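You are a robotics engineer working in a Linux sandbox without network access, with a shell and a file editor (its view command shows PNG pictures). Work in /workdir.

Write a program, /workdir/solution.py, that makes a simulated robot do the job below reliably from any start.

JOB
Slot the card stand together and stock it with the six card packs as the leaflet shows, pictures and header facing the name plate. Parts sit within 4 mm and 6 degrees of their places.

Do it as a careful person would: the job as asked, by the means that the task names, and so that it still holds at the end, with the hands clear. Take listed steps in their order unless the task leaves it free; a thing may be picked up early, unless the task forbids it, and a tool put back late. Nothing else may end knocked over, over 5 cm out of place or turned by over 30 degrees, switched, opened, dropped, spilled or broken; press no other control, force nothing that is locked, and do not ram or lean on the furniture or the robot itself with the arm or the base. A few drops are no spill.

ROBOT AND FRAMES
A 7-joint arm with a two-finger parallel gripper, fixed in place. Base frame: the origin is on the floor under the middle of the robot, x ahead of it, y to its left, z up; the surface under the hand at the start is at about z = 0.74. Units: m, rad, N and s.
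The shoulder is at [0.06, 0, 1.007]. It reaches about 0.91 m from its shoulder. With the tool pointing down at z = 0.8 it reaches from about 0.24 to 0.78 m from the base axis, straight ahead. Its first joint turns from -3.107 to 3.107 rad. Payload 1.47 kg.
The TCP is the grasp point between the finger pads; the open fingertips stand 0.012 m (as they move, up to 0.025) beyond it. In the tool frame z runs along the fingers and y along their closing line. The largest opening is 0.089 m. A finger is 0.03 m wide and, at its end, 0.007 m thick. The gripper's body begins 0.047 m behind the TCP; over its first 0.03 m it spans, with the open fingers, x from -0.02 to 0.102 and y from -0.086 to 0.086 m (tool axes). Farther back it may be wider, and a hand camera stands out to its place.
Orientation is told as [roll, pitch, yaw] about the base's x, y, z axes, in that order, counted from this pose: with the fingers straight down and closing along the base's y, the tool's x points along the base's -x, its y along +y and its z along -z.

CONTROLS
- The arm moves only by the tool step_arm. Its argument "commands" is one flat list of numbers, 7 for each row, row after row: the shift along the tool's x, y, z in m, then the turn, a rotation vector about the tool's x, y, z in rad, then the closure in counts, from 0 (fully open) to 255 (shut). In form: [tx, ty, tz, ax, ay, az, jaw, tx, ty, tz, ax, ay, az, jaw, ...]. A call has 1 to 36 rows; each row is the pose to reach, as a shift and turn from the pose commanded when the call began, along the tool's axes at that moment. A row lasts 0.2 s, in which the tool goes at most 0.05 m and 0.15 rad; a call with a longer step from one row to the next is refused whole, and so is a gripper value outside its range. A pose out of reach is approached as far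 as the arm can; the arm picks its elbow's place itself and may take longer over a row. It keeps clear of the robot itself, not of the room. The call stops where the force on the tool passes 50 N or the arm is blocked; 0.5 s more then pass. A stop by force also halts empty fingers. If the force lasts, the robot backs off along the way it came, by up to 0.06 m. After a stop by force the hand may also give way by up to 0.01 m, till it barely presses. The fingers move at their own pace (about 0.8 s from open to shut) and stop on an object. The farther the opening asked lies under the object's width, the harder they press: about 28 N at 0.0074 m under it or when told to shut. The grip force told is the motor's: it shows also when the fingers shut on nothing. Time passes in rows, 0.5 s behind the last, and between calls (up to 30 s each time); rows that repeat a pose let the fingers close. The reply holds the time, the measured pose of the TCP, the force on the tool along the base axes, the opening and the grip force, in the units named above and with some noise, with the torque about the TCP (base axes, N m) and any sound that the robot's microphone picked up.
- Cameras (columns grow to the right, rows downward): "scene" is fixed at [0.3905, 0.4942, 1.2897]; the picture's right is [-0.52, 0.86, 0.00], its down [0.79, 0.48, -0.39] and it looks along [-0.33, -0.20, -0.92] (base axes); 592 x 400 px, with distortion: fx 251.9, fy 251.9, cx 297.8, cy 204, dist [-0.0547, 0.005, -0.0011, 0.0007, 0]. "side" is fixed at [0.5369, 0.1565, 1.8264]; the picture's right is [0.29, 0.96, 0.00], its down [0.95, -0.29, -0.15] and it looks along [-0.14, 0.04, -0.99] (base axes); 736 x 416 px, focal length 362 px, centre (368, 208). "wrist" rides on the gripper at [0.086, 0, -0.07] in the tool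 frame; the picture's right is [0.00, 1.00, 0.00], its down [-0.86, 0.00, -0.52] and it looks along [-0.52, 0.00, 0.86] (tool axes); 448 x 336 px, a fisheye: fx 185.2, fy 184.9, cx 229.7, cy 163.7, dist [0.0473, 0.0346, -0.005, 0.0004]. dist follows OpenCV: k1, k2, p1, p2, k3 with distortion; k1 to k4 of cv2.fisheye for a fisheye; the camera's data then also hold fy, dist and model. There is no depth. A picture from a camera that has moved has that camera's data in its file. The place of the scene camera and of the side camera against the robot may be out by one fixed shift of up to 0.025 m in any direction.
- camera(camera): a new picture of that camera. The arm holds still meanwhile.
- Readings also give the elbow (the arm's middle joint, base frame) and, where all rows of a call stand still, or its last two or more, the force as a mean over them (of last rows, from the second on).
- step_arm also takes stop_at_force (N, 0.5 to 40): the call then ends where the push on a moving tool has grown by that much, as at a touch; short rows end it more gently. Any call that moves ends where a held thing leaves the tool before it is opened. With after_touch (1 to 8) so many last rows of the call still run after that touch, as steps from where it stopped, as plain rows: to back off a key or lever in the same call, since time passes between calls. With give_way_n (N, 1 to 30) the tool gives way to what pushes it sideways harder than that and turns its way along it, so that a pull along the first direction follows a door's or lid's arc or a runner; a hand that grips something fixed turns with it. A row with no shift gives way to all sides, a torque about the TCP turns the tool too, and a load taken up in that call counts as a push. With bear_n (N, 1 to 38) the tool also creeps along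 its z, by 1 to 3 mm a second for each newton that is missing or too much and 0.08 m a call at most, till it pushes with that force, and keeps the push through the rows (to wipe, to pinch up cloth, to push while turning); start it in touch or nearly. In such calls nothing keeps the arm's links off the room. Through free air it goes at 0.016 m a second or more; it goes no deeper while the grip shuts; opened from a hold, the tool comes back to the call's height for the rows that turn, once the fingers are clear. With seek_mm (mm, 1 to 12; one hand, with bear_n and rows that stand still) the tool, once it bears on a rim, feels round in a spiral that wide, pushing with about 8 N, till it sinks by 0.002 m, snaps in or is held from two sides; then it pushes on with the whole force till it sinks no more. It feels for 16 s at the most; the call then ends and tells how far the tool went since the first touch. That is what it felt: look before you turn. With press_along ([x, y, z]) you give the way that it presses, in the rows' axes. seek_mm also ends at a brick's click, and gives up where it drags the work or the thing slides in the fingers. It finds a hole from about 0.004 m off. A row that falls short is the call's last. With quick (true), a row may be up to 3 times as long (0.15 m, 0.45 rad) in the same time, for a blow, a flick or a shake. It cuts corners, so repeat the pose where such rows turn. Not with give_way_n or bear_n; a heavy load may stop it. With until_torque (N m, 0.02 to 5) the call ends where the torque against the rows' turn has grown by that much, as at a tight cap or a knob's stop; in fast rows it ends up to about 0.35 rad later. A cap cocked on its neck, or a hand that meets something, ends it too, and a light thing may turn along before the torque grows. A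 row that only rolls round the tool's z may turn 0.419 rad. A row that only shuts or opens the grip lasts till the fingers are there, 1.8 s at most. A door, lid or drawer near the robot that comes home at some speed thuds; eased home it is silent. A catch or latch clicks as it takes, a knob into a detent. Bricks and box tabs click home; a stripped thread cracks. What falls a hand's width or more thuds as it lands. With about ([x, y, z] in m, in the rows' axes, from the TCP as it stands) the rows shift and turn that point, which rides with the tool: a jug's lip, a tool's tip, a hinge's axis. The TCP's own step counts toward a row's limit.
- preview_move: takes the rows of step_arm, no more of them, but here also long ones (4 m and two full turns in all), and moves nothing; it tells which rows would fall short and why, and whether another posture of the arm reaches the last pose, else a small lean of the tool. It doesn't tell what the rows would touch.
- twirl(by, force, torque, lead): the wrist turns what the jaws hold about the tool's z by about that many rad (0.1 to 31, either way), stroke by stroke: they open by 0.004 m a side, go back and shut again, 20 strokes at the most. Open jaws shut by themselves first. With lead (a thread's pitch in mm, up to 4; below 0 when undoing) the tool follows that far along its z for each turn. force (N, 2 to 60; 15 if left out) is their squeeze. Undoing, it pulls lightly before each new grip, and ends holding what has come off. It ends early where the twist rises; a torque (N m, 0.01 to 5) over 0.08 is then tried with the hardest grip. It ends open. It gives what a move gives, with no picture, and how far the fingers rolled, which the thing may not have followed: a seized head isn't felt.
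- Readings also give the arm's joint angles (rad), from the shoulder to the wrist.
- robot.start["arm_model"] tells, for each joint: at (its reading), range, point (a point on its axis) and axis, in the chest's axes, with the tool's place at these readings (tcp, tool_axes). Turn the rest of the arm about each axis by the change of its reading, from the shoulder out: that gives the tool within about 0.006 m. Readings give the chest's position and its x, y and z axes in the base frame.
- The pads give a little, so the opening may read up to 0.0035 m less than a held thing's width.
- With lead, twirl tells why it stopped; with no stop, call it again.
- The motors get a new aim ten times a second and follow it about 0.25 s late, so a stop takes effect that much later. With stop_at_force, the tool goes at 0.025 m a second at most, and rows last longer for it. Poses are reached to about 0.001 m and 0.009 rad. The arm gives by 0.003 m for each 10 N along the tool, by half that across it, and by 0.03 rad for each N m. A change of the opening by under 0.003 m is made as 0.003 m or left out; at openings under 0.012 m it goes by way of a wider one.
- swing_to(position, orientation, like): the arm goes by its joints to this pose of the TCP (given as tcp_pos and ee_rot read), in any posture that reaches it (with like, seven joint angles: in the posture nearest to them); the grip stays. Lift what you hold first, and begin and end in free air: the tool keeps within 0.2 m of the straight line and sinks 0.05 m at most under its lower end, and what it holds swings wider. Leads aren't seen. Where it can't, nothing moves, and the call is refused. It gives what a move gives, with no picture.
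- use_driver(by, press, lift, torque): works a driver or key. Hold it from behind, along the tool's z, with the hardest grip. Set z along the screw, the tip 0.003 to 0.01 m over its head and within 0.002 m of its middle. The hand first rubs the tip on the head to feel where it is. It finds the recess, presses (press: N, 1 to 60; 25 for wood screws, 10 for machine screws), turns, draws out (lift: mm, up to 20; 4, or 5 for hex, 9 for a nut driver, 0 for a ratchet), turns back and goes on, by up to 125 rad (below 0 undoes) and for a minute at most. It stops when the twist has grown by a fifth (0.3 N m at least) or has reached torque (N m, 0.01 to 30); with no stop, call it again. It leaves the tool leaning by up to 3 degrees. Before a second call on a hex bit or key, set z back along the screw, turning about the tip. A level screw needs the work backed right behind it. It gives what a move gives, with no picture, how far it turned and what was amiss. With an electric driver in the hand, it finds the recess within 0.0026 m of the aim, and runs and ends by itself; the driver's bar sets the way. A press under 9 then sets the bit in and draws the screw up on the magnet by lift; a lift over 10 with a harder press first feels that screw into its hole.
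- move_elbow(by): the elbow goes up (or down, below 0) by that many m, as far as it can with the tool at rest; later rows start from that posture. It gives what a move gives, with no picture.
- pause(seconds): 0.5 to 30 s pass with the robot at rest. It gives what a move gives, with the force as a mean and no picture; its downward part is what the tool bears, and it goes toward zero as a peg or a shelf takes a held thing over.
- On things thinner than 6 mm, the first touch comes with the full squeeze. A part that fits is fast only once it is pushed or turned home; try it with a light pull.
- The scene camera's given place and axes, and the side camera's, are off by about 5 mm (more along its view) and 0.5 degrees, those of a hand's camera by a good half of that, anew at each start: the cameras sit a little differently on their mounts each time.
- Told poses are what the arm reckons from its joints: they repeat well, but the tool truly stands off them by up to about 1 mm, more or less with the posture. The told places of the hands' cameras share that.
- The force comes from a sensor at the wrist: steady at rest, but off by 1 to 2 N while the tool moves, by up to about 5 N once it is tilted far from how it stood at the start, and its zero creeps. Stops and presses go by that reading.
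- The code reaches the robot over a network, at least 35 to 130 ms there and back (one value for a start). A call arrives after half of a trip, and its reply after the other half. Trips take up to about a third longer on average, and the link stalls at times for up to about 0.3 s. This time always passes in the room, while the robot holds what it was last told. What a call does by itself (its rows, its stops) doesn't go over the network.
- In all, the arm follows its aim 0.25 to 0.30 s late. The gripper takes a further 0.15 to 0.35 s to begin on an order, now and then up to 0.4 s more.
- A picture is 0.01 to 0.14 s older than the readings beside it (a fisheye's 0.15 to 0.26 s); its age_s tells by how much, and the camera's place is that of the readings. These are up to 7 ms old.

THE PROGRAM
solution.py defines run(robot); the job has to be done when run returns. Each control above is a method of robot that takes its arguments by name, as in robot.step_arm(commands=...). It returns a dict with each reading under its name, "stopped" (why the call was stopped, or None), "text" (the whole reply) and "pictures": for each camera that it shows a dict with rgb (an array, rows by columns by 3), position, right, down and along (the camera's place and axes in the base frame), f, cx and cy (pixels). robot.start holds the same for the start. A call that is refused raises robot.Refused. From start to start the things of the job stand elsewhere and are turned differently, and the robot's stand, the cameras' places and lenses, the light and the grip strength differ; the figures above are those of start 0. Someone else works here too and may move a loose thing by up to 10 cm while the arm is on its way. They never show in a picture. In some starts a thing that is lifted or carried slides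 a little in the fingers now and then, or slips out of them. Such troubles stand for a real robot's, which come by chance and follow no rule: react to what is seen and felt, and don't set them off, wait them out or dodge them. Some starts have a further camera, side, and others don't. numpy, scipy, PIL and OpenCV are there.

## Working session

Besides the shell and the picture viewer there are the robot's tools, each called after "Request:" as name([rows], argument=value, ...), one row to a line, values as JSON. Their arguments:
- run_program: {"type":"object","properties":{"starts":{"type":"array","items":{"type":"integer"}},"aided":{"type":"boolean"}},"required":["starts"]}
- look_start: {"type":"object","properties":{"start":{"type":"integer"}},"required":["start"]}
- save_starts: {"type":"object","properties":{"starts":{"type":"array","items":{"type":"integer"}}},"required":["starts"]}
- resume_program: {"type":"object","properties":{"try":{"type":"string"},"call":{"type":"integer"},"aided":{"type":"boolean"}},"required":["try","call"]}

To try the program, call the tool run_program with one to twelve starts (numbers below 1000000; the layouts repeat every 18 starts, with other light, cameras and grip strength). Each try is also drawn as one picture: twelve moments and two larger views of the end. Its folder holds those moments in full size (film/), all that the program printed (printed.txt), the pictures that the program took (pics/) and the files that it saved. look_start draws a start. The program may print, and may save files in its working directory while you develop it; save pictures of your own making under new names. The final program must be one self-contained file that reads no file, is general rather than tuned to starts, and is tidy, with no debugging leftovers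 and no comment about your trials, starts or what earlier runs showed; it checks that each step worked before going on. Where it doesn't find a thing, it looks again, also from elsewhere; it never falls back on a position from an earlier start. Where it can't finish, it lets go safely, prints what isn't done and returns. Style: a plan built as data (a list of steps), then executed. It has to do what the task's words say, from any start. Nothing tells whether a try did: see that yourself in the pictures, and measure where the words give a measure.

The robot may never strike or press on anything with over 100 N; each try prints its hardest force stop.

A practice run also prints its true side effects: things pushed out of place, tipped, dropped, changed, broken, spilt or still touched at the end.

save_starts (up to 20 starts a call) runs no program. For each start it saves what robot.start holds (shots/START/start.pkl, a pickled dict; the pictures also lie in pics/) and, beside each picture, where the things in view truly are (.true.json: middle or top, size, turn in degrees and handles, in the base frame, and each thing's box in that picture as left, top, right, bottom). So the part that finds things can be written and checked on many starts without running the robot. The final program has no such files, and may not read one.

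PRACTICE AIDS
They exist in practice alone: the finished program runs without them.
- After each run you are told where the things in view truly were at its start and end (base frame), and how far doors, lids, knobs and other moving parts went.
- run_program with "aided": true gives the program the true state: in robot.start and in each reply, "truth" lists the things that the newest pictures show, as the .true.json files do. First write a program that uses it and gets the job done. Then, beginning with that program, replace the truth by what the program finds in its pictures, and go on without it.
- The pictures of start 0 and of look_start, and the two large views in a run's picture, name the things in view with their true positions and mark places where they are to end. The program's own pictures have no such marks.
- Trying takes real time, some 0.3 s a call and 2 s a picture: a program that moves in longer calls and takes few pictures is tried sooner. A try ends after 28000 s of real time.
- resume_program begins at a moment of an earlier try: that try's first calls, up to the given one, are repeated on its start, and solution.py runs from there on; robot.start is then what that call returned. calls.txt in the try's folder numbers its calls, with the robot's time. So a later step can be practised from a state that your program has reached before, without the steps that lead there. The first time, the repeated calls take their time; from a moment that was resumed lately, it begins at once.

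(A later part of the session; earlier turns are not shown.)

```bash
cd /workdir && cat src/e_room.py src/f_grips.py src/g_arm.py src/h_plan.py
```

```text
# ---------------------------------------------------------------- room for the hand

class Room:
    """The boxes that the hand has to keep clear of."""

    def __init__(self, bodies):
        self.bodies = bodies
        self.axes = np.array([body.pose[:3, :3] for body in bodies for _ in body.shape.boxes])
        self.middles = np.concatenate([apply(body.pose, body.shape.boxes[:, 0]) for body in bodies])
        self.halves = np.concatenate([body.shape.boxes[:, 1] for body in bodies])

    def gap(self, pose, boxes, enough=0.03):
        """The least distance between these boxes and the room; below zero where they overlap."""
        spans = self.middles - apply(pose, boxes[:, 0])[:, None]
        outside = np.maximum(np.abs(np.einsum("nmj,mjk->nmk", spans, self.axes)) - self.halves, 0)
        mine, theirs = np.nonzero(np.linalg.norm(outside, axis=2) - np.linalg.norm(boxes[:, 1], axis=1)[:, None] < enough)
        if not len(mine):
            return enough
        other = np.einsum("ji,pjk->pki", pose[:3, :3], self.axes[theirs])
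        own = np.broadcast_to(np.eye(3), other.shape)
        axes = np.concatenate([own, other, np.cross(own[:, :, None], other[:, None]).reshape(-1, 9, 3)], axis=1)
        length = np.linalg.norm(axes, axis=2)
        distance = np.abs(np.einsum("paj,pj->pa", axes, spans[mine, theirs] @ pose[:3, :3]))
        distance -= np.einsum("paj,pj->pa", np.abs(axes), boxes[mine, 1])
        distance -= np.einsum("pak,pk->pa", np.abs(np.einsum("paj,pkj->pak", axes, other)), self.halves[theirs])
        return min(enough, np.where(length > 0.05, distance / (length + 1e-9), -1).max(1).min())

    def arm_gap(self, tool):
        """The same for the wrist and the forearm, less an allowance for the elbow's swing."""
        return min(self.gap(pose, boxes, 0.04) for pose, boxes in arm_links(tool)) - 0.01


def to_polar(tool):
    """A tool pose as radius, bearing and height, its lean and its spin, the last two as the arm sees them."""
    x, y, _ = tool[:3, 3] - SHOULDER
    bearing = np.arctan2(y, x)
    rotation = turn(Z, -bearing) @ tool @ DOWN
    axis = np.cross(Z, rotation[:3, 2])
    lean = unit(axis) * np.arctan2(np.linalg.norm(axis), rotation[2, 2])
    spin = wrap(yaw_of(turn(lean, -1) @ rotation) - np.pi)
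    return np.array([np.hypot(x, y), bearing, tool[2, 3], lean[0], lean[1], spin])


def from_polar(polar):
    radius, bearing, height, lean_x, lean_y, spin = polar
    return flat(SHOULDER[0], 0, height, bearing) @ shift(radius) @ turn((lean_x, lean_y, 0), 1) @ turn(Z, spin + np.pi) @ DOWN


def within_reach(polar, spare=0.01):
    """The pose, drawn in towards the shoulder as far as the arm needs."""
    polar = np.array(polar)
    while reach_left(from_polar(polar)) < spare and polar[0] > 0.3:
        polar[0] -= 0.003
    return from_polar(polar)


def line(start, end, stride=0.02):
    """Poses along the straight way from one pose to another."""
    distance, angle = apart(start, end)
    count = int(max(distance / stride, angle / (4 * stride))) + 1
    step = untwist(inverse(start) @ end)
    return [start @ twist(step * k / count) for k in range(1, count + 1)]


def strain(tools):
    """How awkward poses are for the arm: leaning, stretched out, folded up or at the end of the wrist's turn."""
    spans = (tools[..., :3, 3] - SHOULDER) * (1, 1, 0)
    outward, across, along = unit(spans), tools[..., :3, 0], tools[..., :3, 2]
    lean = lean_of(tools)
    spin = np.abs(np.arctan2(np.cross(outward, across)[..., 2], (outward * across).sum(-1)))
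    room_behind = np.linalg.norm(spans, axis=-1) - 0.35 * (outward * along).sum(-1)
    spare = reach_left(tools)
    cost = (lean / (45 * DEG)) ** 2 + 2 * np.clip(1 - spare / 0.015, 0, 1) + 2 * np.clip((spin / DEG - 160) / 12, 0, 1)
    cost = cost + 30 * np.clip(0.4 - room_behind, 0, None) * np.clip(lean / (20 * DEG), 0, 1) ** 2
    return np.where((lean > 66 * DEG) | (spare < MM) | (across[..., 2] < -0.6), np.inf, cost)


def vantage(eye, target, spins, squint=17 * DEG):
    """The easiest tool pose from which the camera looks from about this place at the target, past the fingers."""
    along = unit(np.subtract(target, eye))
    poses = []
    for spin in spins:
        inward = -turn(Z, np.arctan2(eye[1], eye[0] - SHOULDER[0]) + spin * DEG)[:3, 0]
        down = unit(inward - along * (inward @ along))
        wanted = frame(np.array([np.cross(down, along), down, along]).T, eye) @ turn(X, -squint) @ inverse(CAMERA)
        pose = within_reach(to_polar(wanted), 0.015)
        poses.append((strain(pose) + 15 * apart(pose, wanted)[0] + abs(spin) / 300, spin, pose))
    return min(poses)[2]


def arch_over(start, end, height, spin_from):
    """Three legs: up to a height, across round the shoulder, and down. The wrist stays within its turn."""
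    first, last = to_polar(start), to_polar(end)
    first[5] = spin_from
    spare = min(0.01, reach_left(start), reach_left(end)) - 1e-4
    corners = [first, first.copy(), last.copy(), last]
    corners[1][2], corners[2][2] = max(height, first[2]), max(height, last[2])
    legs = []
    for a, b in zip(corners, corners[1:]):
        count = int(np.linalg.norm((b - a) * (1, 0.65, 1, 0.25, 0.25, 0.18)) / 0.015 + 0.95)
        legs.append([within_reach(a + (b - a) * k / count, spare) for k in range(1, count + 1)])
    return legs


def route(room, load, start, end, spin_from, floor):
    """The lowest way above a floor that keeps the load, boxes with their seats on the tool, clear of the room."""
    def gap(tool):
        return min(room.arm_gap(tool), *(room.gap(tool @ seat, boxes) for seat, boxes in load))

    needs = min(gap(start), 0.003) - 1.5 * MM, 0.025, min(gap(end), 0.003) - 1.5 * MM
    hang = max(tool[2, 3] - lowest(tool @ seat, boxes) for tool in (start, end) for seat, boxes in load)
    for height in np.arange(max(floor + hang, min(start[2, 3], end[2, 3])), 1.3, 0.015):
        legs = arch_over(start, end, height, spin_from)
        if all(gap(pose) >= needs[k] for k in (1, 0, 2) for pose in legs[k]):
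            return legs
    raise Trouble("there is no free way")


# ---------------------------------------------------------------- grips

PAD = np.array([(x, 0, z) for x in np.arange(-14.5, 15) for z in np.arange(-29.5, 0)]) * MM


def fingertips(axis, anchor, tilt, side):
    """The frame of fingertips at an anchor that close along an axis and lean about it."""
    closing = np.eye(3)[axis]
    along = turn(closing, tilt * DEG)[:3, :3] @ (-Z if axis < 2 else -Y)
    return frame(np.array([np.cross(side * closing, along), side * closing, along]).T, np.multiply(anchor, MM))


def grips(boxes, axis, anchor, tilts, depths, offsets=(0,), cost=0.0, copies=(np.eye(4),)):
    """Grips that close on boxes along an axis, leaning about that axis, with the tips a depth past an anchor.

    A grip is the tool's pose in the thing's frame, the width between the pads and a cost, which
    grows as the pads touch less of the boxes.
    """
    width, found = 2 * boxes[0, 1, axis], []
    for tilt, side, depth, offset in itertools.product(tilts, (1, -1), depths, offsets):
        tips = fingertips(axis, anchor, tilt, side) @ shift(offset * MM, 0, depth * MM)
        touching = PAD[within(boxes, apply(tips, PAD))]
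        if len(touching) >= 45 and touching.std(0).sum() > 6 * MM:
            weakness = 25 / np.sqrt(len(touching)) + abs(offset) / 20
            found += [(copy @ tips @ shift(z=-fingertip(width)), width, cost + weakness) for copy in copies]
    return found


def rim_grips(boxes, axis):
    """Grips on the faces of a board from all round its rim, for a part that has fallen."""
    middle, found = np.average(boxes[:, 0], axis=0, weights=boxes[:, 1].prod(1)), []
    for tilt, offset in itertools.product(range(0, 360, 15), range(-80, 81, 20)):
        ray = apply(fingertips(axis, middle / MM, tilt, 1), (offset * X + np.outer(np.arange(-120, 120), Z)) * MM)
        for rim in ray[within(boxes, ray)][:1]:
            found += grips(boxes, axis, rim / MM, (tilt,), (18,), cost=2 + np.linalg.norm(rim - middle) / 0.06)
    return found


def edge_grips(axis, anchor, width, down, depth=2):
    """Grips on the edges of a panel that lies flat. A corner of each pad comes down a depth past the anchor."""
    closing, found = np.eye(3)[axis], []
    for tilt, side in itertools.product((-55, -45, -35, -26, -12, 0, 12, 26, 35, 45, 55), (1, -1)):
        along = turn(closing, tilt * DEG)[:3, :3] @ down
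        across = np.cross(side * closing, along)
        tips = (anchor + depth * down - 15.5 * across * np.sign(round(across @ down, 3))) * MM
        found.append((frame(np.array([across, side * closing, along]).T, tips) @ shift(z=-fingertip(width * MM)), width * MM, 5))
    return found


def panel_grips(shape, height):
    found = grips(shape.boxes, 1, (0, 0, height), range(-30, 31, 10), (14, 19)) + rim_grips(shape.boxes, 1)
    found += grips(shape.boxes, 1, (0, 0, height), (0,), (10,), cost=1)
    for x, down in itertools.product((-45, -15, 15, 45), (Y, -Y)):
        found += edge_grips(2, (x, 0, height / 2), height, down) if height * MM < FULL_OPENING else []
    return found


def side_grips(shape, inward):
    board = shape.boxes[shape.boxes[:, 0, 0] == 0]
    found = grips(board, 0, (0, 19, 110), (-10, 0, 10), (18,)) + rim_grips(board, 0)
    for down in (X, -X):
        for axis, anchor, width in ((2, (0, -9, 38), 76), (2, (0, -26, 38), 76), (2, (0, -43, 21), 42),
                                    (1, (0, 32.5, 96), 65), (1, (0, 50.3, 130), 29.4)):
            found += edge_grips(axis, anchor, width, down)
    for (middle, half), axis in itertools.product(shape.boxes[shape.boxes[:, 0, 0] != 0] / MM, (1, 2)):
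        found += edge_grips(axis, middle, 2 * half[axis], -inward * X, 1.7)
    return found


TILTS = (-62, -55, -45, -35, -25, -15, 0, 15, 25, 35, 45, 55, 62)
GRIPS = {
    LEFT_SIDE: side_grips(LEFT_SIDE, 1),
    RIGHT_SIDE: side_grips(RIGHT_SIDE, -1),
    LOW_RAIL: panel_grips(LOW_RAIL, 38),
    TALL_RAIL: panel_grips(TALL_RAIL, 72),
    HEADER: panel_grips(HEADER, 125),
    SHELF: (grips(SHELF.boxes[1:], 0, (0, 0, 53), TILTS, (4, 9, 15, 25), (-12, -6, 0, 6, 12))
            + grips(SHELF.boxes[1:], 0, (0, 0, 30), (-120, -90, -60, -45, 45, 60, 90, 120), (0, 8), cost=1)
            + grips(SHELF.boxes[1:], 1, (0, 0, 45), TILTS, (4, 10, 20), (-10, 0, 10))
            + rim_grips(SHELF.boxes, 1) + rim_grips(SHELF.boxes[:1], 2)),
    PACK: (grips(PACK.boxes, 0, (0, 0, 38), TILTS, (7, 12, 20), (-10, -5, 0, 5, 10), copies=QUARTERS)
           + grips(PACK.boxes, 0, (0, 0, 0), (-135, -120, -105, -90, -75, -60, -45, 45, 60, 75, 90, 105, 120, 135),
                   (-4, 0, 6), cost=1, copies=QUARTERS[:2])
           + grips(PACK.boxes, 1, (0, 0, 38), TILTS, (15, 28), (-15, 0, 15), copies=QUARTERS)),
}
GRIPS = {shape: [np.array(column) for column in zip(*rows)] for shape, rows in GRIPS.items()}


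def opening(width, tight=False):
    """How wide the fingers open to take a thing of this width, or to let it go in a tight place."""
    return min(FULL_OPENING, width + (0.004 if tight and width > 0.012 else 0.012 if tight else 0.016))


class Spot:
    """A pose where a thing rests or is to rest, and what each grip costs there.

    way lists the offsets, in the base frame, by which the thing comes down to it;
    back is the side from which the camera sees little of it.
    """

    def __init__(self, room, shape, pose, way=(0.03 * Z,), taking=False, back=np.zeros(3)):
        self.room, self.shape, self.pose, self.way, self.taking = room, shape, pose, way, taking
        self.itself = Room([Body("", shape, pose)])
        self.tools = pose @ GRIPS[shape][0]
        self.guess = np.max([strain(tools) for tools in (self.tools, shift(*way[0]) @ self.tools, self.tools @ shift(z=-0.045))], axis=0)
        self.guess += np.maximum(self.tools[:, :3, 0] @ back, 0)
        self.known = {}

    def cost(self, grip):
        if grip not in self.known:
            self.known[grip] = self.guess[grip] + self.tightness(grip)
        return self.known[grip]

    def tightness(self, grip):
        tool, width = self.tools[grip], GRIPS[self.shape][1][grip]
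        hand = hand_boxes(opening(width) if self.taking else max(width, opening(0.005, True)))
        if self.itself.gap(tool, hand_boxes(opening(width, True))) < 1.5 * MM:
            return np.inf
        least = np.inf
        for pose in [tool, *(tool @ shift(z=-back) for back in (0.012, 0.025, 0.045)), *(shift(*w) @ tool for w in self.way)]:
            least = min(least, self.room.gap(pose, hand, 0.008))
            if least < (1.5 if self.taking else 0.4) * MM:
                return np.inf
        if min(self.room.arm_gap(tool @ shift(z=-back)) for back in (0, 0.045)) < 0.003:
            return np.inf
        return 3 * (1 - least / 0.008) ** 2


def best_grip(start, goals):
    """The cheapest grip that suits a spot and one of the goals: its cost, its number and that goal."""
    guesses = GRIPS[start.shape][2] + start.guess + np.array([goal.guess for goal in goals])
    best = (np.inf, None, None)
    for k, grip in zip(*np.unravel_index(np.argsort(guesses, axis=None), guesses.shape)):
        if guesses[k, grip] >= best[0]:
            break
        if np.isfinite(start.cost(grip)):
            cost = GRIPS[start.shape][2][grip] + start.cost(grip) + goals[k].cost(grip)
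            if cost < best[0]:
                best = (cost, grip, goals[k])
    return best


def mat_stops(room, shape, bench):
    """Free places on the mat to set a thing down for a new grip: a spot to put it on and one to take it from."""
    probe = np.array([box((-25, 25), (-25, 25), (12, 100))])
    places = [bench @ shift(x, y) for x in np.arange(-0.34, 0.35, 0.015) for y in np.arange(-0.24, 0.15, 0.015)]
    loose = Room([body for body in room.bodies if body.shape is not BENCH])

    def merit(place):
        radius = np.linalg.norm((place[:3, 3] - SHOULDER)[:2])
        return loose.gap(place, probe, 0.06) - 0.35 * max(0, abs(radius - 0.56) - 0.08) - 0.01 * abs(radius - 0.56)

    def on_mat(pose):
        return (np.abs(apply(inverse(bench) @ pose, shape.points[::20])[:, :2]) < MAT_SIZE / 2 - 0.005).all()

    places, stops = sorted(places, key=merit, reverse=True)[:250], []
    for rest, yaw in itertools.product(RESTS[shape], range(0, 360, 30)):
        chosen = []
        for pose in (place @ turn(Z, yaw * DEG) @ rest for place in places):
            if all(np.linalg.norm((pose - other)[:3, 3]) > 0.07 for other in chosen):
                chosen += [pose] if on_mat(pose) and loose.gap(pose, shape.boxes) > 0.015 else []
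            if len(chosen) == 4:
                break
        stops += [(Spot(room, shape, pose), Spot(room, shape, pose, taking=True)) for pose in chosen]
    return stops


def fixture_stops(room, shape, fixture):
    """The same on top of the plinth, or for a panel in the free slots of the rack, upright or on its end."""
    others = Room([body for body in room.bodies if body is not fixture])
    if fixture.shape is PLINTH:
        seats = [flat(x, 0, 0, yaw * DEG) @ rest for x in (-0.03, 0.03) for yaw in range(0, 360, 20) for rest in RESTS[shape]]
    else:
        seats = [shift(*slot[:3, 3]) @ flip @ stance
                 for _, slot in RACK_SLOTS for flip in (np.eye(4), HALF_TURN) for stance in STANCES.get(shape, ())]
    return [(Spot(room, shape, pose, (0.022 * Z,)), Spot(room, shape, pose, taking=True))
            for pose in (fixture.pose @ seat for seat in seats) if others.gap(pose, shape.boxes) > 0.005]


def plan_grip(start, goals, stops, direct=True):
    """The first grip and goal of the cheapest way to one of the goals, with as few stopovers as will do."""
    best = best_grip(start, goals) if direct else (np.inf, None, None)
    if best[0] < 7.5:
        return best[1:]
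    stops, onward = stops(), {goal: 0.0 for goal in goals}
    for _ in range(3):
        last, onward = onward, {}
        for put, take in stops:
            if put not in last:
                cost, _, goal = best_grip(take, list(last))
                if goal:
                    onward[put] = last[goal] + cost
        ways = [(cost + onward[put], grip, put) for put in onward for cost, grip, _ in [best_grip(start, [put])]]
        best = min([best, *ways], key=lambda way: way[0])
        if best[2] or not onward:
            break
    return best[1:]


# ---------------------------------------------------------------- the arm

class Arm:
    """Moves the tool and keeps track of where it was told to be (aim) and where it is (tool)."""

    def __init__(self, robot):
        self.robot, self.reading = robot, robot.start
        self.jaw, self.holding, self.correction = 0.0, None, np.eye(4)
        self.aim = self.tool

    @property
    def told(self):
        return frame(Rotation.from_euler("xyz", self.reading["ee_rot"]).as_matrix(), self.reading["tcp_pos"]) @ DOWN

    @property
    def tool(self):
        return self.correction @ self.told

    @property
    def width(self):
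        return self.reading["width"]

    @property
    def spin(self):
        """The wrist's spin as in to_polar, but counted on past half a turn where the last joint is."""
        joint = -self.reading["joint angles"][6]
        return joint + wrap(to_polar(self.aim)[5] - joint)

    def correct(self, tool):
        """Takes note of where the tool truly is."""
        self.aim = tool @ inverse(self.tool) @ self.aim
        self.correction = tool @ inverse(self.told)

    def call(self, control, **arguments):
        try:
            return getattr(self.robot, control)(**arguments)
        except self.robot.Refused as refusal:
            raise Trouble(f"the robot refused: {refusal}") from refusal

    def send(self, poses, **options):
        """One call. Gives why it stopped, or None."""
        back = inverse(self.aim)
        rows = [float(value) for pose in poses for value in (*untwist(back @ pose), self.jaw)]
        self.reading = self.call("step_arm", commands=rows, **options)
        distance, angle = apart(self.tool, poses[-1])
        stopped = self.reading["stopped"] or ("it fell short" if distance > 0.005 or angle > 0.04 else None)
        if not stopped:
            self.aim = poses[-1]
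        elif "stop_at_force" in options:
            way = untwist(back @ poses[-1])
            self.aim = self.aim @ twist(way * ((back @ self.tool)[:3, 3] @ way[:3]) / (way[:3] @ way[:3]))
        if stopped and ("stop_at_force" not in options or apart(self.aim, self.tool)[0] > 0.003):
            self.aim = self.tool
        if self.holding and ("left the tool" in (stopped or "") or self.width < max(self.holding - 0.002, self.holding / 2)):
            self.holding = None
            raise Trouble("the part slipped out of the fingers")
        return stopped

    def follow(self, poses, speed):
        """Goes through the poses, easing in and out, at most at this speed in m/s."""
        poses = [self.aim, *poses]
        steps = [untwist(inverse(a) @ b) for a, b in zip(poses, poses[1:])]
        marks = np.cumsum([0] + [max(np.linalg.norm(s[:3]), 0.2 * np.linalg.norm(s[3:]), 1e-6) for s in steps])
        stride, at, k, rows = 0.0, 0.0, 0, []
        while at < marks[-1]:
            stride = min(0.2 * speed, 0.028, stride + 0.006, 0.003 + np.sqrt(0.01 * (marks[-1] - at)))
            at = min(at + stride, marks[-1])
            k = min(np.searchsorted(marks, at, "right"), len(steps)) - 1
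            rows.append(poses[k] @ twist(steps[k] * (at - marks[k]) / (marks[k + 1] - marks[k])))
        rows.append(poses[-1])
        for first in range(0, len(rows), 36):
            stopped = self.send(rows[first:first + 36])
            if stopped:
                raise Trouble(f"a move stopped: {stopped}")
        self.aim = self.aim @ twist(0.3 * untwist(inverse(self.aim) @ self.tool))

    def move(self, pose, speed=0.06):
        self.follow([pose], speed)

    def feel(self, pose, force, speed=0.025):
        """Goes straight to the pose unless it meets this force; tells whether it did."""
        poses = line(self.aim, pose, 0.2 * speed)
        return any(self.send(poses[first:first + 36], stop_at_force=force) for first in range(0, len(poses), 36))

    def open_to(self, width):
        self.jaw, self.holding = float(np.clip(255 * (1 - width / FULL_OPENING), 0, 255)), None
        self.send([self.aim] * 2)

    def raise_elbow(self):
        if abs(self.reading["joint angles"][2]) > 0.5:
            self.reading = self.call("move_elbow", by=0.3)

    def unwind(self):
        """Swings back into the plain posture, high above the bench, if the shoulder has wound itself up."""
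        if abs(self.reading["joint angles"][2]) > 1.4:
            polar, spin = to_polar(self.aim), np.clip(self.spin, -2.5, 2.5)
            self.follow(arch_over(self.aim, self.aim, 1.1, self.spin)[0] or [self.aim], 0.14)
            pose = from_polar((0.45, polar[1], 1.12, 0, 0, spin))
            angles = Rotation.from_matrix((pose @ DOWN)[:3, :3]).as_euler("xyz")
            self.reading = self.call("swing_to", position=pose[:3, 3].tolist(), orientation=angles.tolist(),
                                     like=[float(polar[1]), -0.1, 0, 1.7, 0, 1.5, float(-spin)])
            self.correction, self.aim = np.eye(4), pose

    def look(self, mount):
        return Picture(self.call("camera", camera="wrist")["pictures"]["wrist"], mount, self.width)


# ---------------------------------------------------------------- the plan

# place: in mm from the middle of the plinth's top, with the name plate towards -y.
# aim: how far from that place to steer. way: where the part pauses on its way down, from the aim.
Step = namedtuple("Step", "action part place aim way reversible", defaults=("", None, (0, 0, 0), (), False))
TIERS = (("rose", 35, 74), ("sunflower", 0, 40), ("strawberry", -35, 6))
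FITTINGS = [
    Step("fit", "left side", (-85, 0, -11), way=((0, 0, 22),)),
    Step("fit", "right side", (85, 0, -11), way=((0, 0, 22),)),
    Step("fit", "low rail", (0, -52.5, 2.7), way=((0, 0, 39),), reversible=True),
    Step("fit", "tall rail", (0, -17.5, 2.7), way=((0, 0, 73),), reversible=True),
    Step("fit", "tall rail", (0, 17.5, 36.7), way=((0, 0, 73),), reversible=True),
    Step("fit", "header", (0, 52.5, 70.7), way=((0, 0, 73),)),
    *(Step("fit", "shelf", (0, y, z), (0, 0.8, 0), ((0, -5, 70), (0, -5, 44), (0, 0, 42)), True) for _, y, z in TIERS),
    *(Step("fit", f"{kind} pack", (42 * side, y, z + 43), (1.5 * side, 0, 2.5), ((0, 0, 62),))
      for kind, y, z in TIERS for side in (-1, 1)),
]
PLAN = [Step("survey"), Step("gather"), *FITTINGS, Step("inspect")]
```

```bash
cd /workdir && cat src/i_eyes.py
```

```text
# ---------------------------------------------------------------- keeping track of the bench

SWAY = give(1.2, 1.2, 0.8, 0.1, 0.1, 0.1)
MOUNTING = give(2, 2, 2, 0.4, 0.4, 0.4)
SEATED = give(0.7, 0.7, 0.4, 0.7, 0.7, 0.5)
STANDING = give(0.4, 0.4, 0, 0, 0, 0.2)
TOLERANCE = 3.2 * MM, 5 * DEG

# Where the camera goes to survey the bench, and what it looks at, in the bench's frame.
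VIEWS = (((0.15, -0.22, 0.36), (0.17, -0.18)), ((0.38, -0.25, 0.34), (0.33, -0.15)), ((0.43, -0.02, 0.34), (0.33, -0.07)),
         ((0.15, 0.04, 0.34), (0.22, -0.03)), ((-0.12, 0.0, 0.36), (-0.12, -0.06)), ((-0.31, -0.19, 0.36), (-0.24, -0.14)))


def looseness(body):
    """How far a thing at rest may be from where it is thought to be."""
    return SEATED if body.parent else leeway(body, 1.5, 1.5 if settled(body) is None else 0.3)


class Watcher:
    """Moves the hand and its camera about, and keeps a picture of the bench in mind."""

    def __init__(self, robot):
        self.arm = Arm(robot)
        self.mount = Body("camera", None, CAMERA)
        self.things, self.missing, self.placed = [], [], {}
        self.bench = self.rack = self.plinth = self.white = self.held = None

    def room(self, *without):
        return Room([body for body in self.things if body not in without])

    def loose(self):
        return [body for body in self.things if body.shape in GRIPS and body.parent is None]

    def movable(self):
        """The things that may move by themselves: not the bench, nor the parts that later ones have built in."""
        built_in = [body for body in list(self.placed.values())[:-1] if body.shape is not PACK]
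        return [body for body in self.things[2:] if body not in built_in]

    def go(self, pose, speed=0.14, floor=MAT + 0.085):
        arm = self.arm
        load = [(np.eye(4), hand_boxes(round(arm.width, 3)))]
        arm.correct(arm.told)
        if self.held:
            load.append((self.held.local, self.held.shape.boxes))
        else:
            arm.unwind()
        up, across, down = route(self.room(self.held), load, arm.aim, pose, arm.spin, floor)
        if lean_of(pose) > 30 * DEG and down:
            arm.follow([arm.aim, *up, *across], speed)
            arm.raise_elbow()
            up = across = []
        arm.follow([*up, *across, *down, pose], speed)
        arm.raise_elbow()

    def spread(self, width):
        """Sets the opening, after lifting the hand as far as that needs."""
        room, arm = self.room(), self.arm
        lifts = [shift(z=height) @ arm.aim for height in np.arange(0, 0.1, 0.01)]
        clear = next((pose for pose in lifts if room.gap(pose, hand_boxes(width)) > 0.003), lifts[0])
        if clear is not lifts[0]:
            arm.move(clear)
        arm.open_to(width)

    def look(self):
        picture = self.arm.look(self.mount)
        if self.held:
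            self.held.parent = picture.hand
        return picture

    def measure(self, free):
        """Takes a picture, places the hand by all that it shows, and fits what is free."""
        picture = self.look()
        found = fit([picture], self.things[2:], self.things, {picture.hand: SWAY, **free})
        self.arm.correct(picture.hand.pose)
        return picture, found

    def views(self, sights):
        """Pictures from these places, or from as little higher as leaves the hand room."""
        pictures, room = [], self.room()
        for eye, target, spins in sights:
            for pose in (vantage(eye + lift * Z, target, spins) for lift in np.arange(0, 0.16, 0.02)):
                if min(room.gap(pose, hand_boxes(0.004)), room.arm_gap(pose)) > 0.027:
                    self.go(pose, floor=MAT + 0.17)
                    pictures.append(self.look())
                    break
        return pictures

    def circle(self, target, spins=(-100, 0, 100)):
        """Pictures of a place from several sides."""
        bearing = np.arctan2(target[1], target[0] - SHOULDER[0])
        return self.views((target + 0.27 * Z + 0.11 * turn(Z, bearing + spin * DEG)[:3, 0], target, (spin,))
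                          for spin in sorted(spins, reverse=bool(self.arm.spin > 0)))

    def tour(self, spins=range(-150, 151, 30)):
        return self.views((apply(self.bench.pose, eye), apply(self.bench.pose, (*target, 0)), spins) for eye, target in VIEWS)

    def find_bench(self):
        """Looks down from high up till it has seen the whole mat. Gives the last picture."""
        blue, bearing = blue_ground(self.look()), to_polar(self.arm.aim)[1]
        for swing in (0, 0, 25, -25, 60, -60, 100, -100):
            if blue.sum() > 300:
                bearing = np.arctan2(*(GROUND[blue].mean(0) - SHOULDER)[1::-1])
            eye = apply(flat(SHOULDER[0], 0, 1.2, np.clip(bearing + swing * DEG, -2.6, 2.6)), 0.44 * X)
            pose = vantage(eye, eye - Z, (0,), 0)
            self.arm.follow(sum(arch_over(self.arm.aim, pose, 1.09, self.arm.spin), []), 0.16)
            picture = self.look()
            blue |= blue_ground(picture)
            pose = mat_frame(GROUND[blue]) if blue.sum() > 2000 else None
            if pose is not None:
                self.bench = Body("bench", BENCH, pose)
                self.things = [self.bench, Body("leaflet", LEAFLET, pose @ LEAFLET_PLACE)]
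                return picture
        raise Trouble("the mat is nowhere to be seen")

    def adjust(self, pictures, mount=False):
        """Fits all things, and the hand in each picture, to these pictures."""
        free = {self.mount: MOUNTING} if mount else {}
        free.update({picture.hand: 0.6 * SWAY for picture in pictures})
        free.update({body: looseness(body) for body in self.movable()})
        return fit(pictures, self.things[2:], self.things, free)

    def lose(self, body):
        """Notes that a thing, with what rides on it, is not where it was."""
        self.missing.append([body] + [other for other in self.things if body in other.chain()[1:]])
        self.things = [other for other in self.things if other not in self.missing[-1]]

    def hints(self, body):
        """Where a lost thing is likely to be: where it was, and the slots and places that take it."""
        poses = [body.pose] if body.pose[2, 3] else []
        if poses and body.shape in GRIPS:
            poses += [self.rack.pose @ slot for name, slot in RACK_SLOTS if name == body.name]
            poses += [self.place(step) for step in FITTINGS if step.part == body.name]
        return poses

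    def place(self, step):
        return self.plinth.pose @ shift(*np.multiply(step.place, MM))

    def in_place(self, step, body, distance, angle):
        middle = shift(*body.shape.boxes[:, 0].mean(0))
        flips = (np.eye(4), HALF_TURN)[:1 + step.reversible]
        return any(np.less(apart(self.place(step) @ flip @ middle, body.pose @ middle), (distance, angle)).all() for flip in flips)

    def read(self, pictures, body):
        """Sets a pack's pose right by its print. Tells whether it had been wrong."""
        change = true_turn(pictures, body, self.things) if body.shape is PACK else None
        if change is not None:
            body.local = body.local @ change
        return change is not None

    def locate(self, pictures):
        """Searches these pictures for what is missing, for as long as that finds more."""
        found = []
        while self.missing:
            sights, count = [Sight(picture, self.white, self.things) for picture in pictures], len(found)
            for family in list(self.missing):
                body, before = family[0], family[0].pose
                if find(sights, family, self.things, self.hints(body)):
                    self.missing.remove(family)
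                    self.things += family
                    found.append((body, before))
                    for sight, member in itertools.product(sights, family):
                        sight.cover(member.name, member.pose, member.shape.boxes)
                else:
                    body.put(before)
            if len(found) == count:
                break
        for body, before in found:
            pose = settled(body)
            body.put(body.pose if pose is None else pose)
            if body.shape is PACK:
                body.put(max((body.pose @ quarter for quarter in QUARTERS), key=lambda pose: pose[:3, 2] @ before[:3, 2]))
                self.read(pictures, body)

    def search(self, pictures, *targets):
        """Locates what is missing. While something is not found, looks round the targets and then over the whole bench."""
        self.locate(pictures)
        further = [functools.partial(self.circle, target, (-150, -50, 50, 150)) for target in targets]
        for more in further + [functools.partial(self.tour, spins) for spins in ((-30, 0, 30), (-120, 120))]:
            if self.missing:
                pictures = pictures + more()
                self.locate(pictures)
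        return pictures

    def survey(self):
        self.arm.open_to(0.004)
        pictures = [self.find_bench(), *self.tour()]
        self.white = white_of(pictures)
        fit(pictures, self.things, self.things,
            {self.bench: give(6, 6, 0, 0, 0, 1), self.things[1]: give(6, 6, 1, 1, 0, 1), self.mount: MOUNTING})
        self.rack, self.plinth = Body("rack", RACK, np.eye(4)), Body("plinth", PLINTH, np.eye(4))
        self.missing = [[self.rack, *(Body(name, SHAPES[name], slot, self.rack) for name, slot in RACK_SLOTS)], [self.plinth]]
        pictures = self.search(pictures)
        if self.missing:
            raise Trouble(f"the {self.missing[0][0].name} is nowhere to be seen")
        pictures += self.circle(self.plinth.pose[:3, 3])
        self.adjust(pictures, mount=True)
        self.missing = [[Body(step.part, SHAPES[step.part], np.eye(4))] for step in FITTINGS[::-1] if SHAPES[step.part] not in STANCES]
        self.adjust(self.search(pictures), mount=True)

    def take_stock(self, target):
        """Looks round a place, finds again what has moved, and notes which parts are still in the stand."""
        self.spread(0.004)
        pictures = self.circle(target)
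        for body, found in self.adjust(pictures).items():
            if body in self.movable() and amiss(found, 0.6 if body in self.loose() else 0.45):
                self.lose(body)
        pictures = self.search(pictures, target)
        self.adjust(pictures)
        for step, body in list(self.placed.items()):
            if body not in self.things or not self.in_place(step, body, 0.008, 10 * DEG):
                body.put(self.placed.pop(step).pose)
        for step, body in itertools.product(FITTINGS, self.loose()):
            if body.name == step.part and step not in self.placed and self.in_place(step, body, *TOLERANCE):
                self.placed[step] = body
        for body in self.placed.values():
            body.put(body.pose, self.plinth)
        return pictures
```

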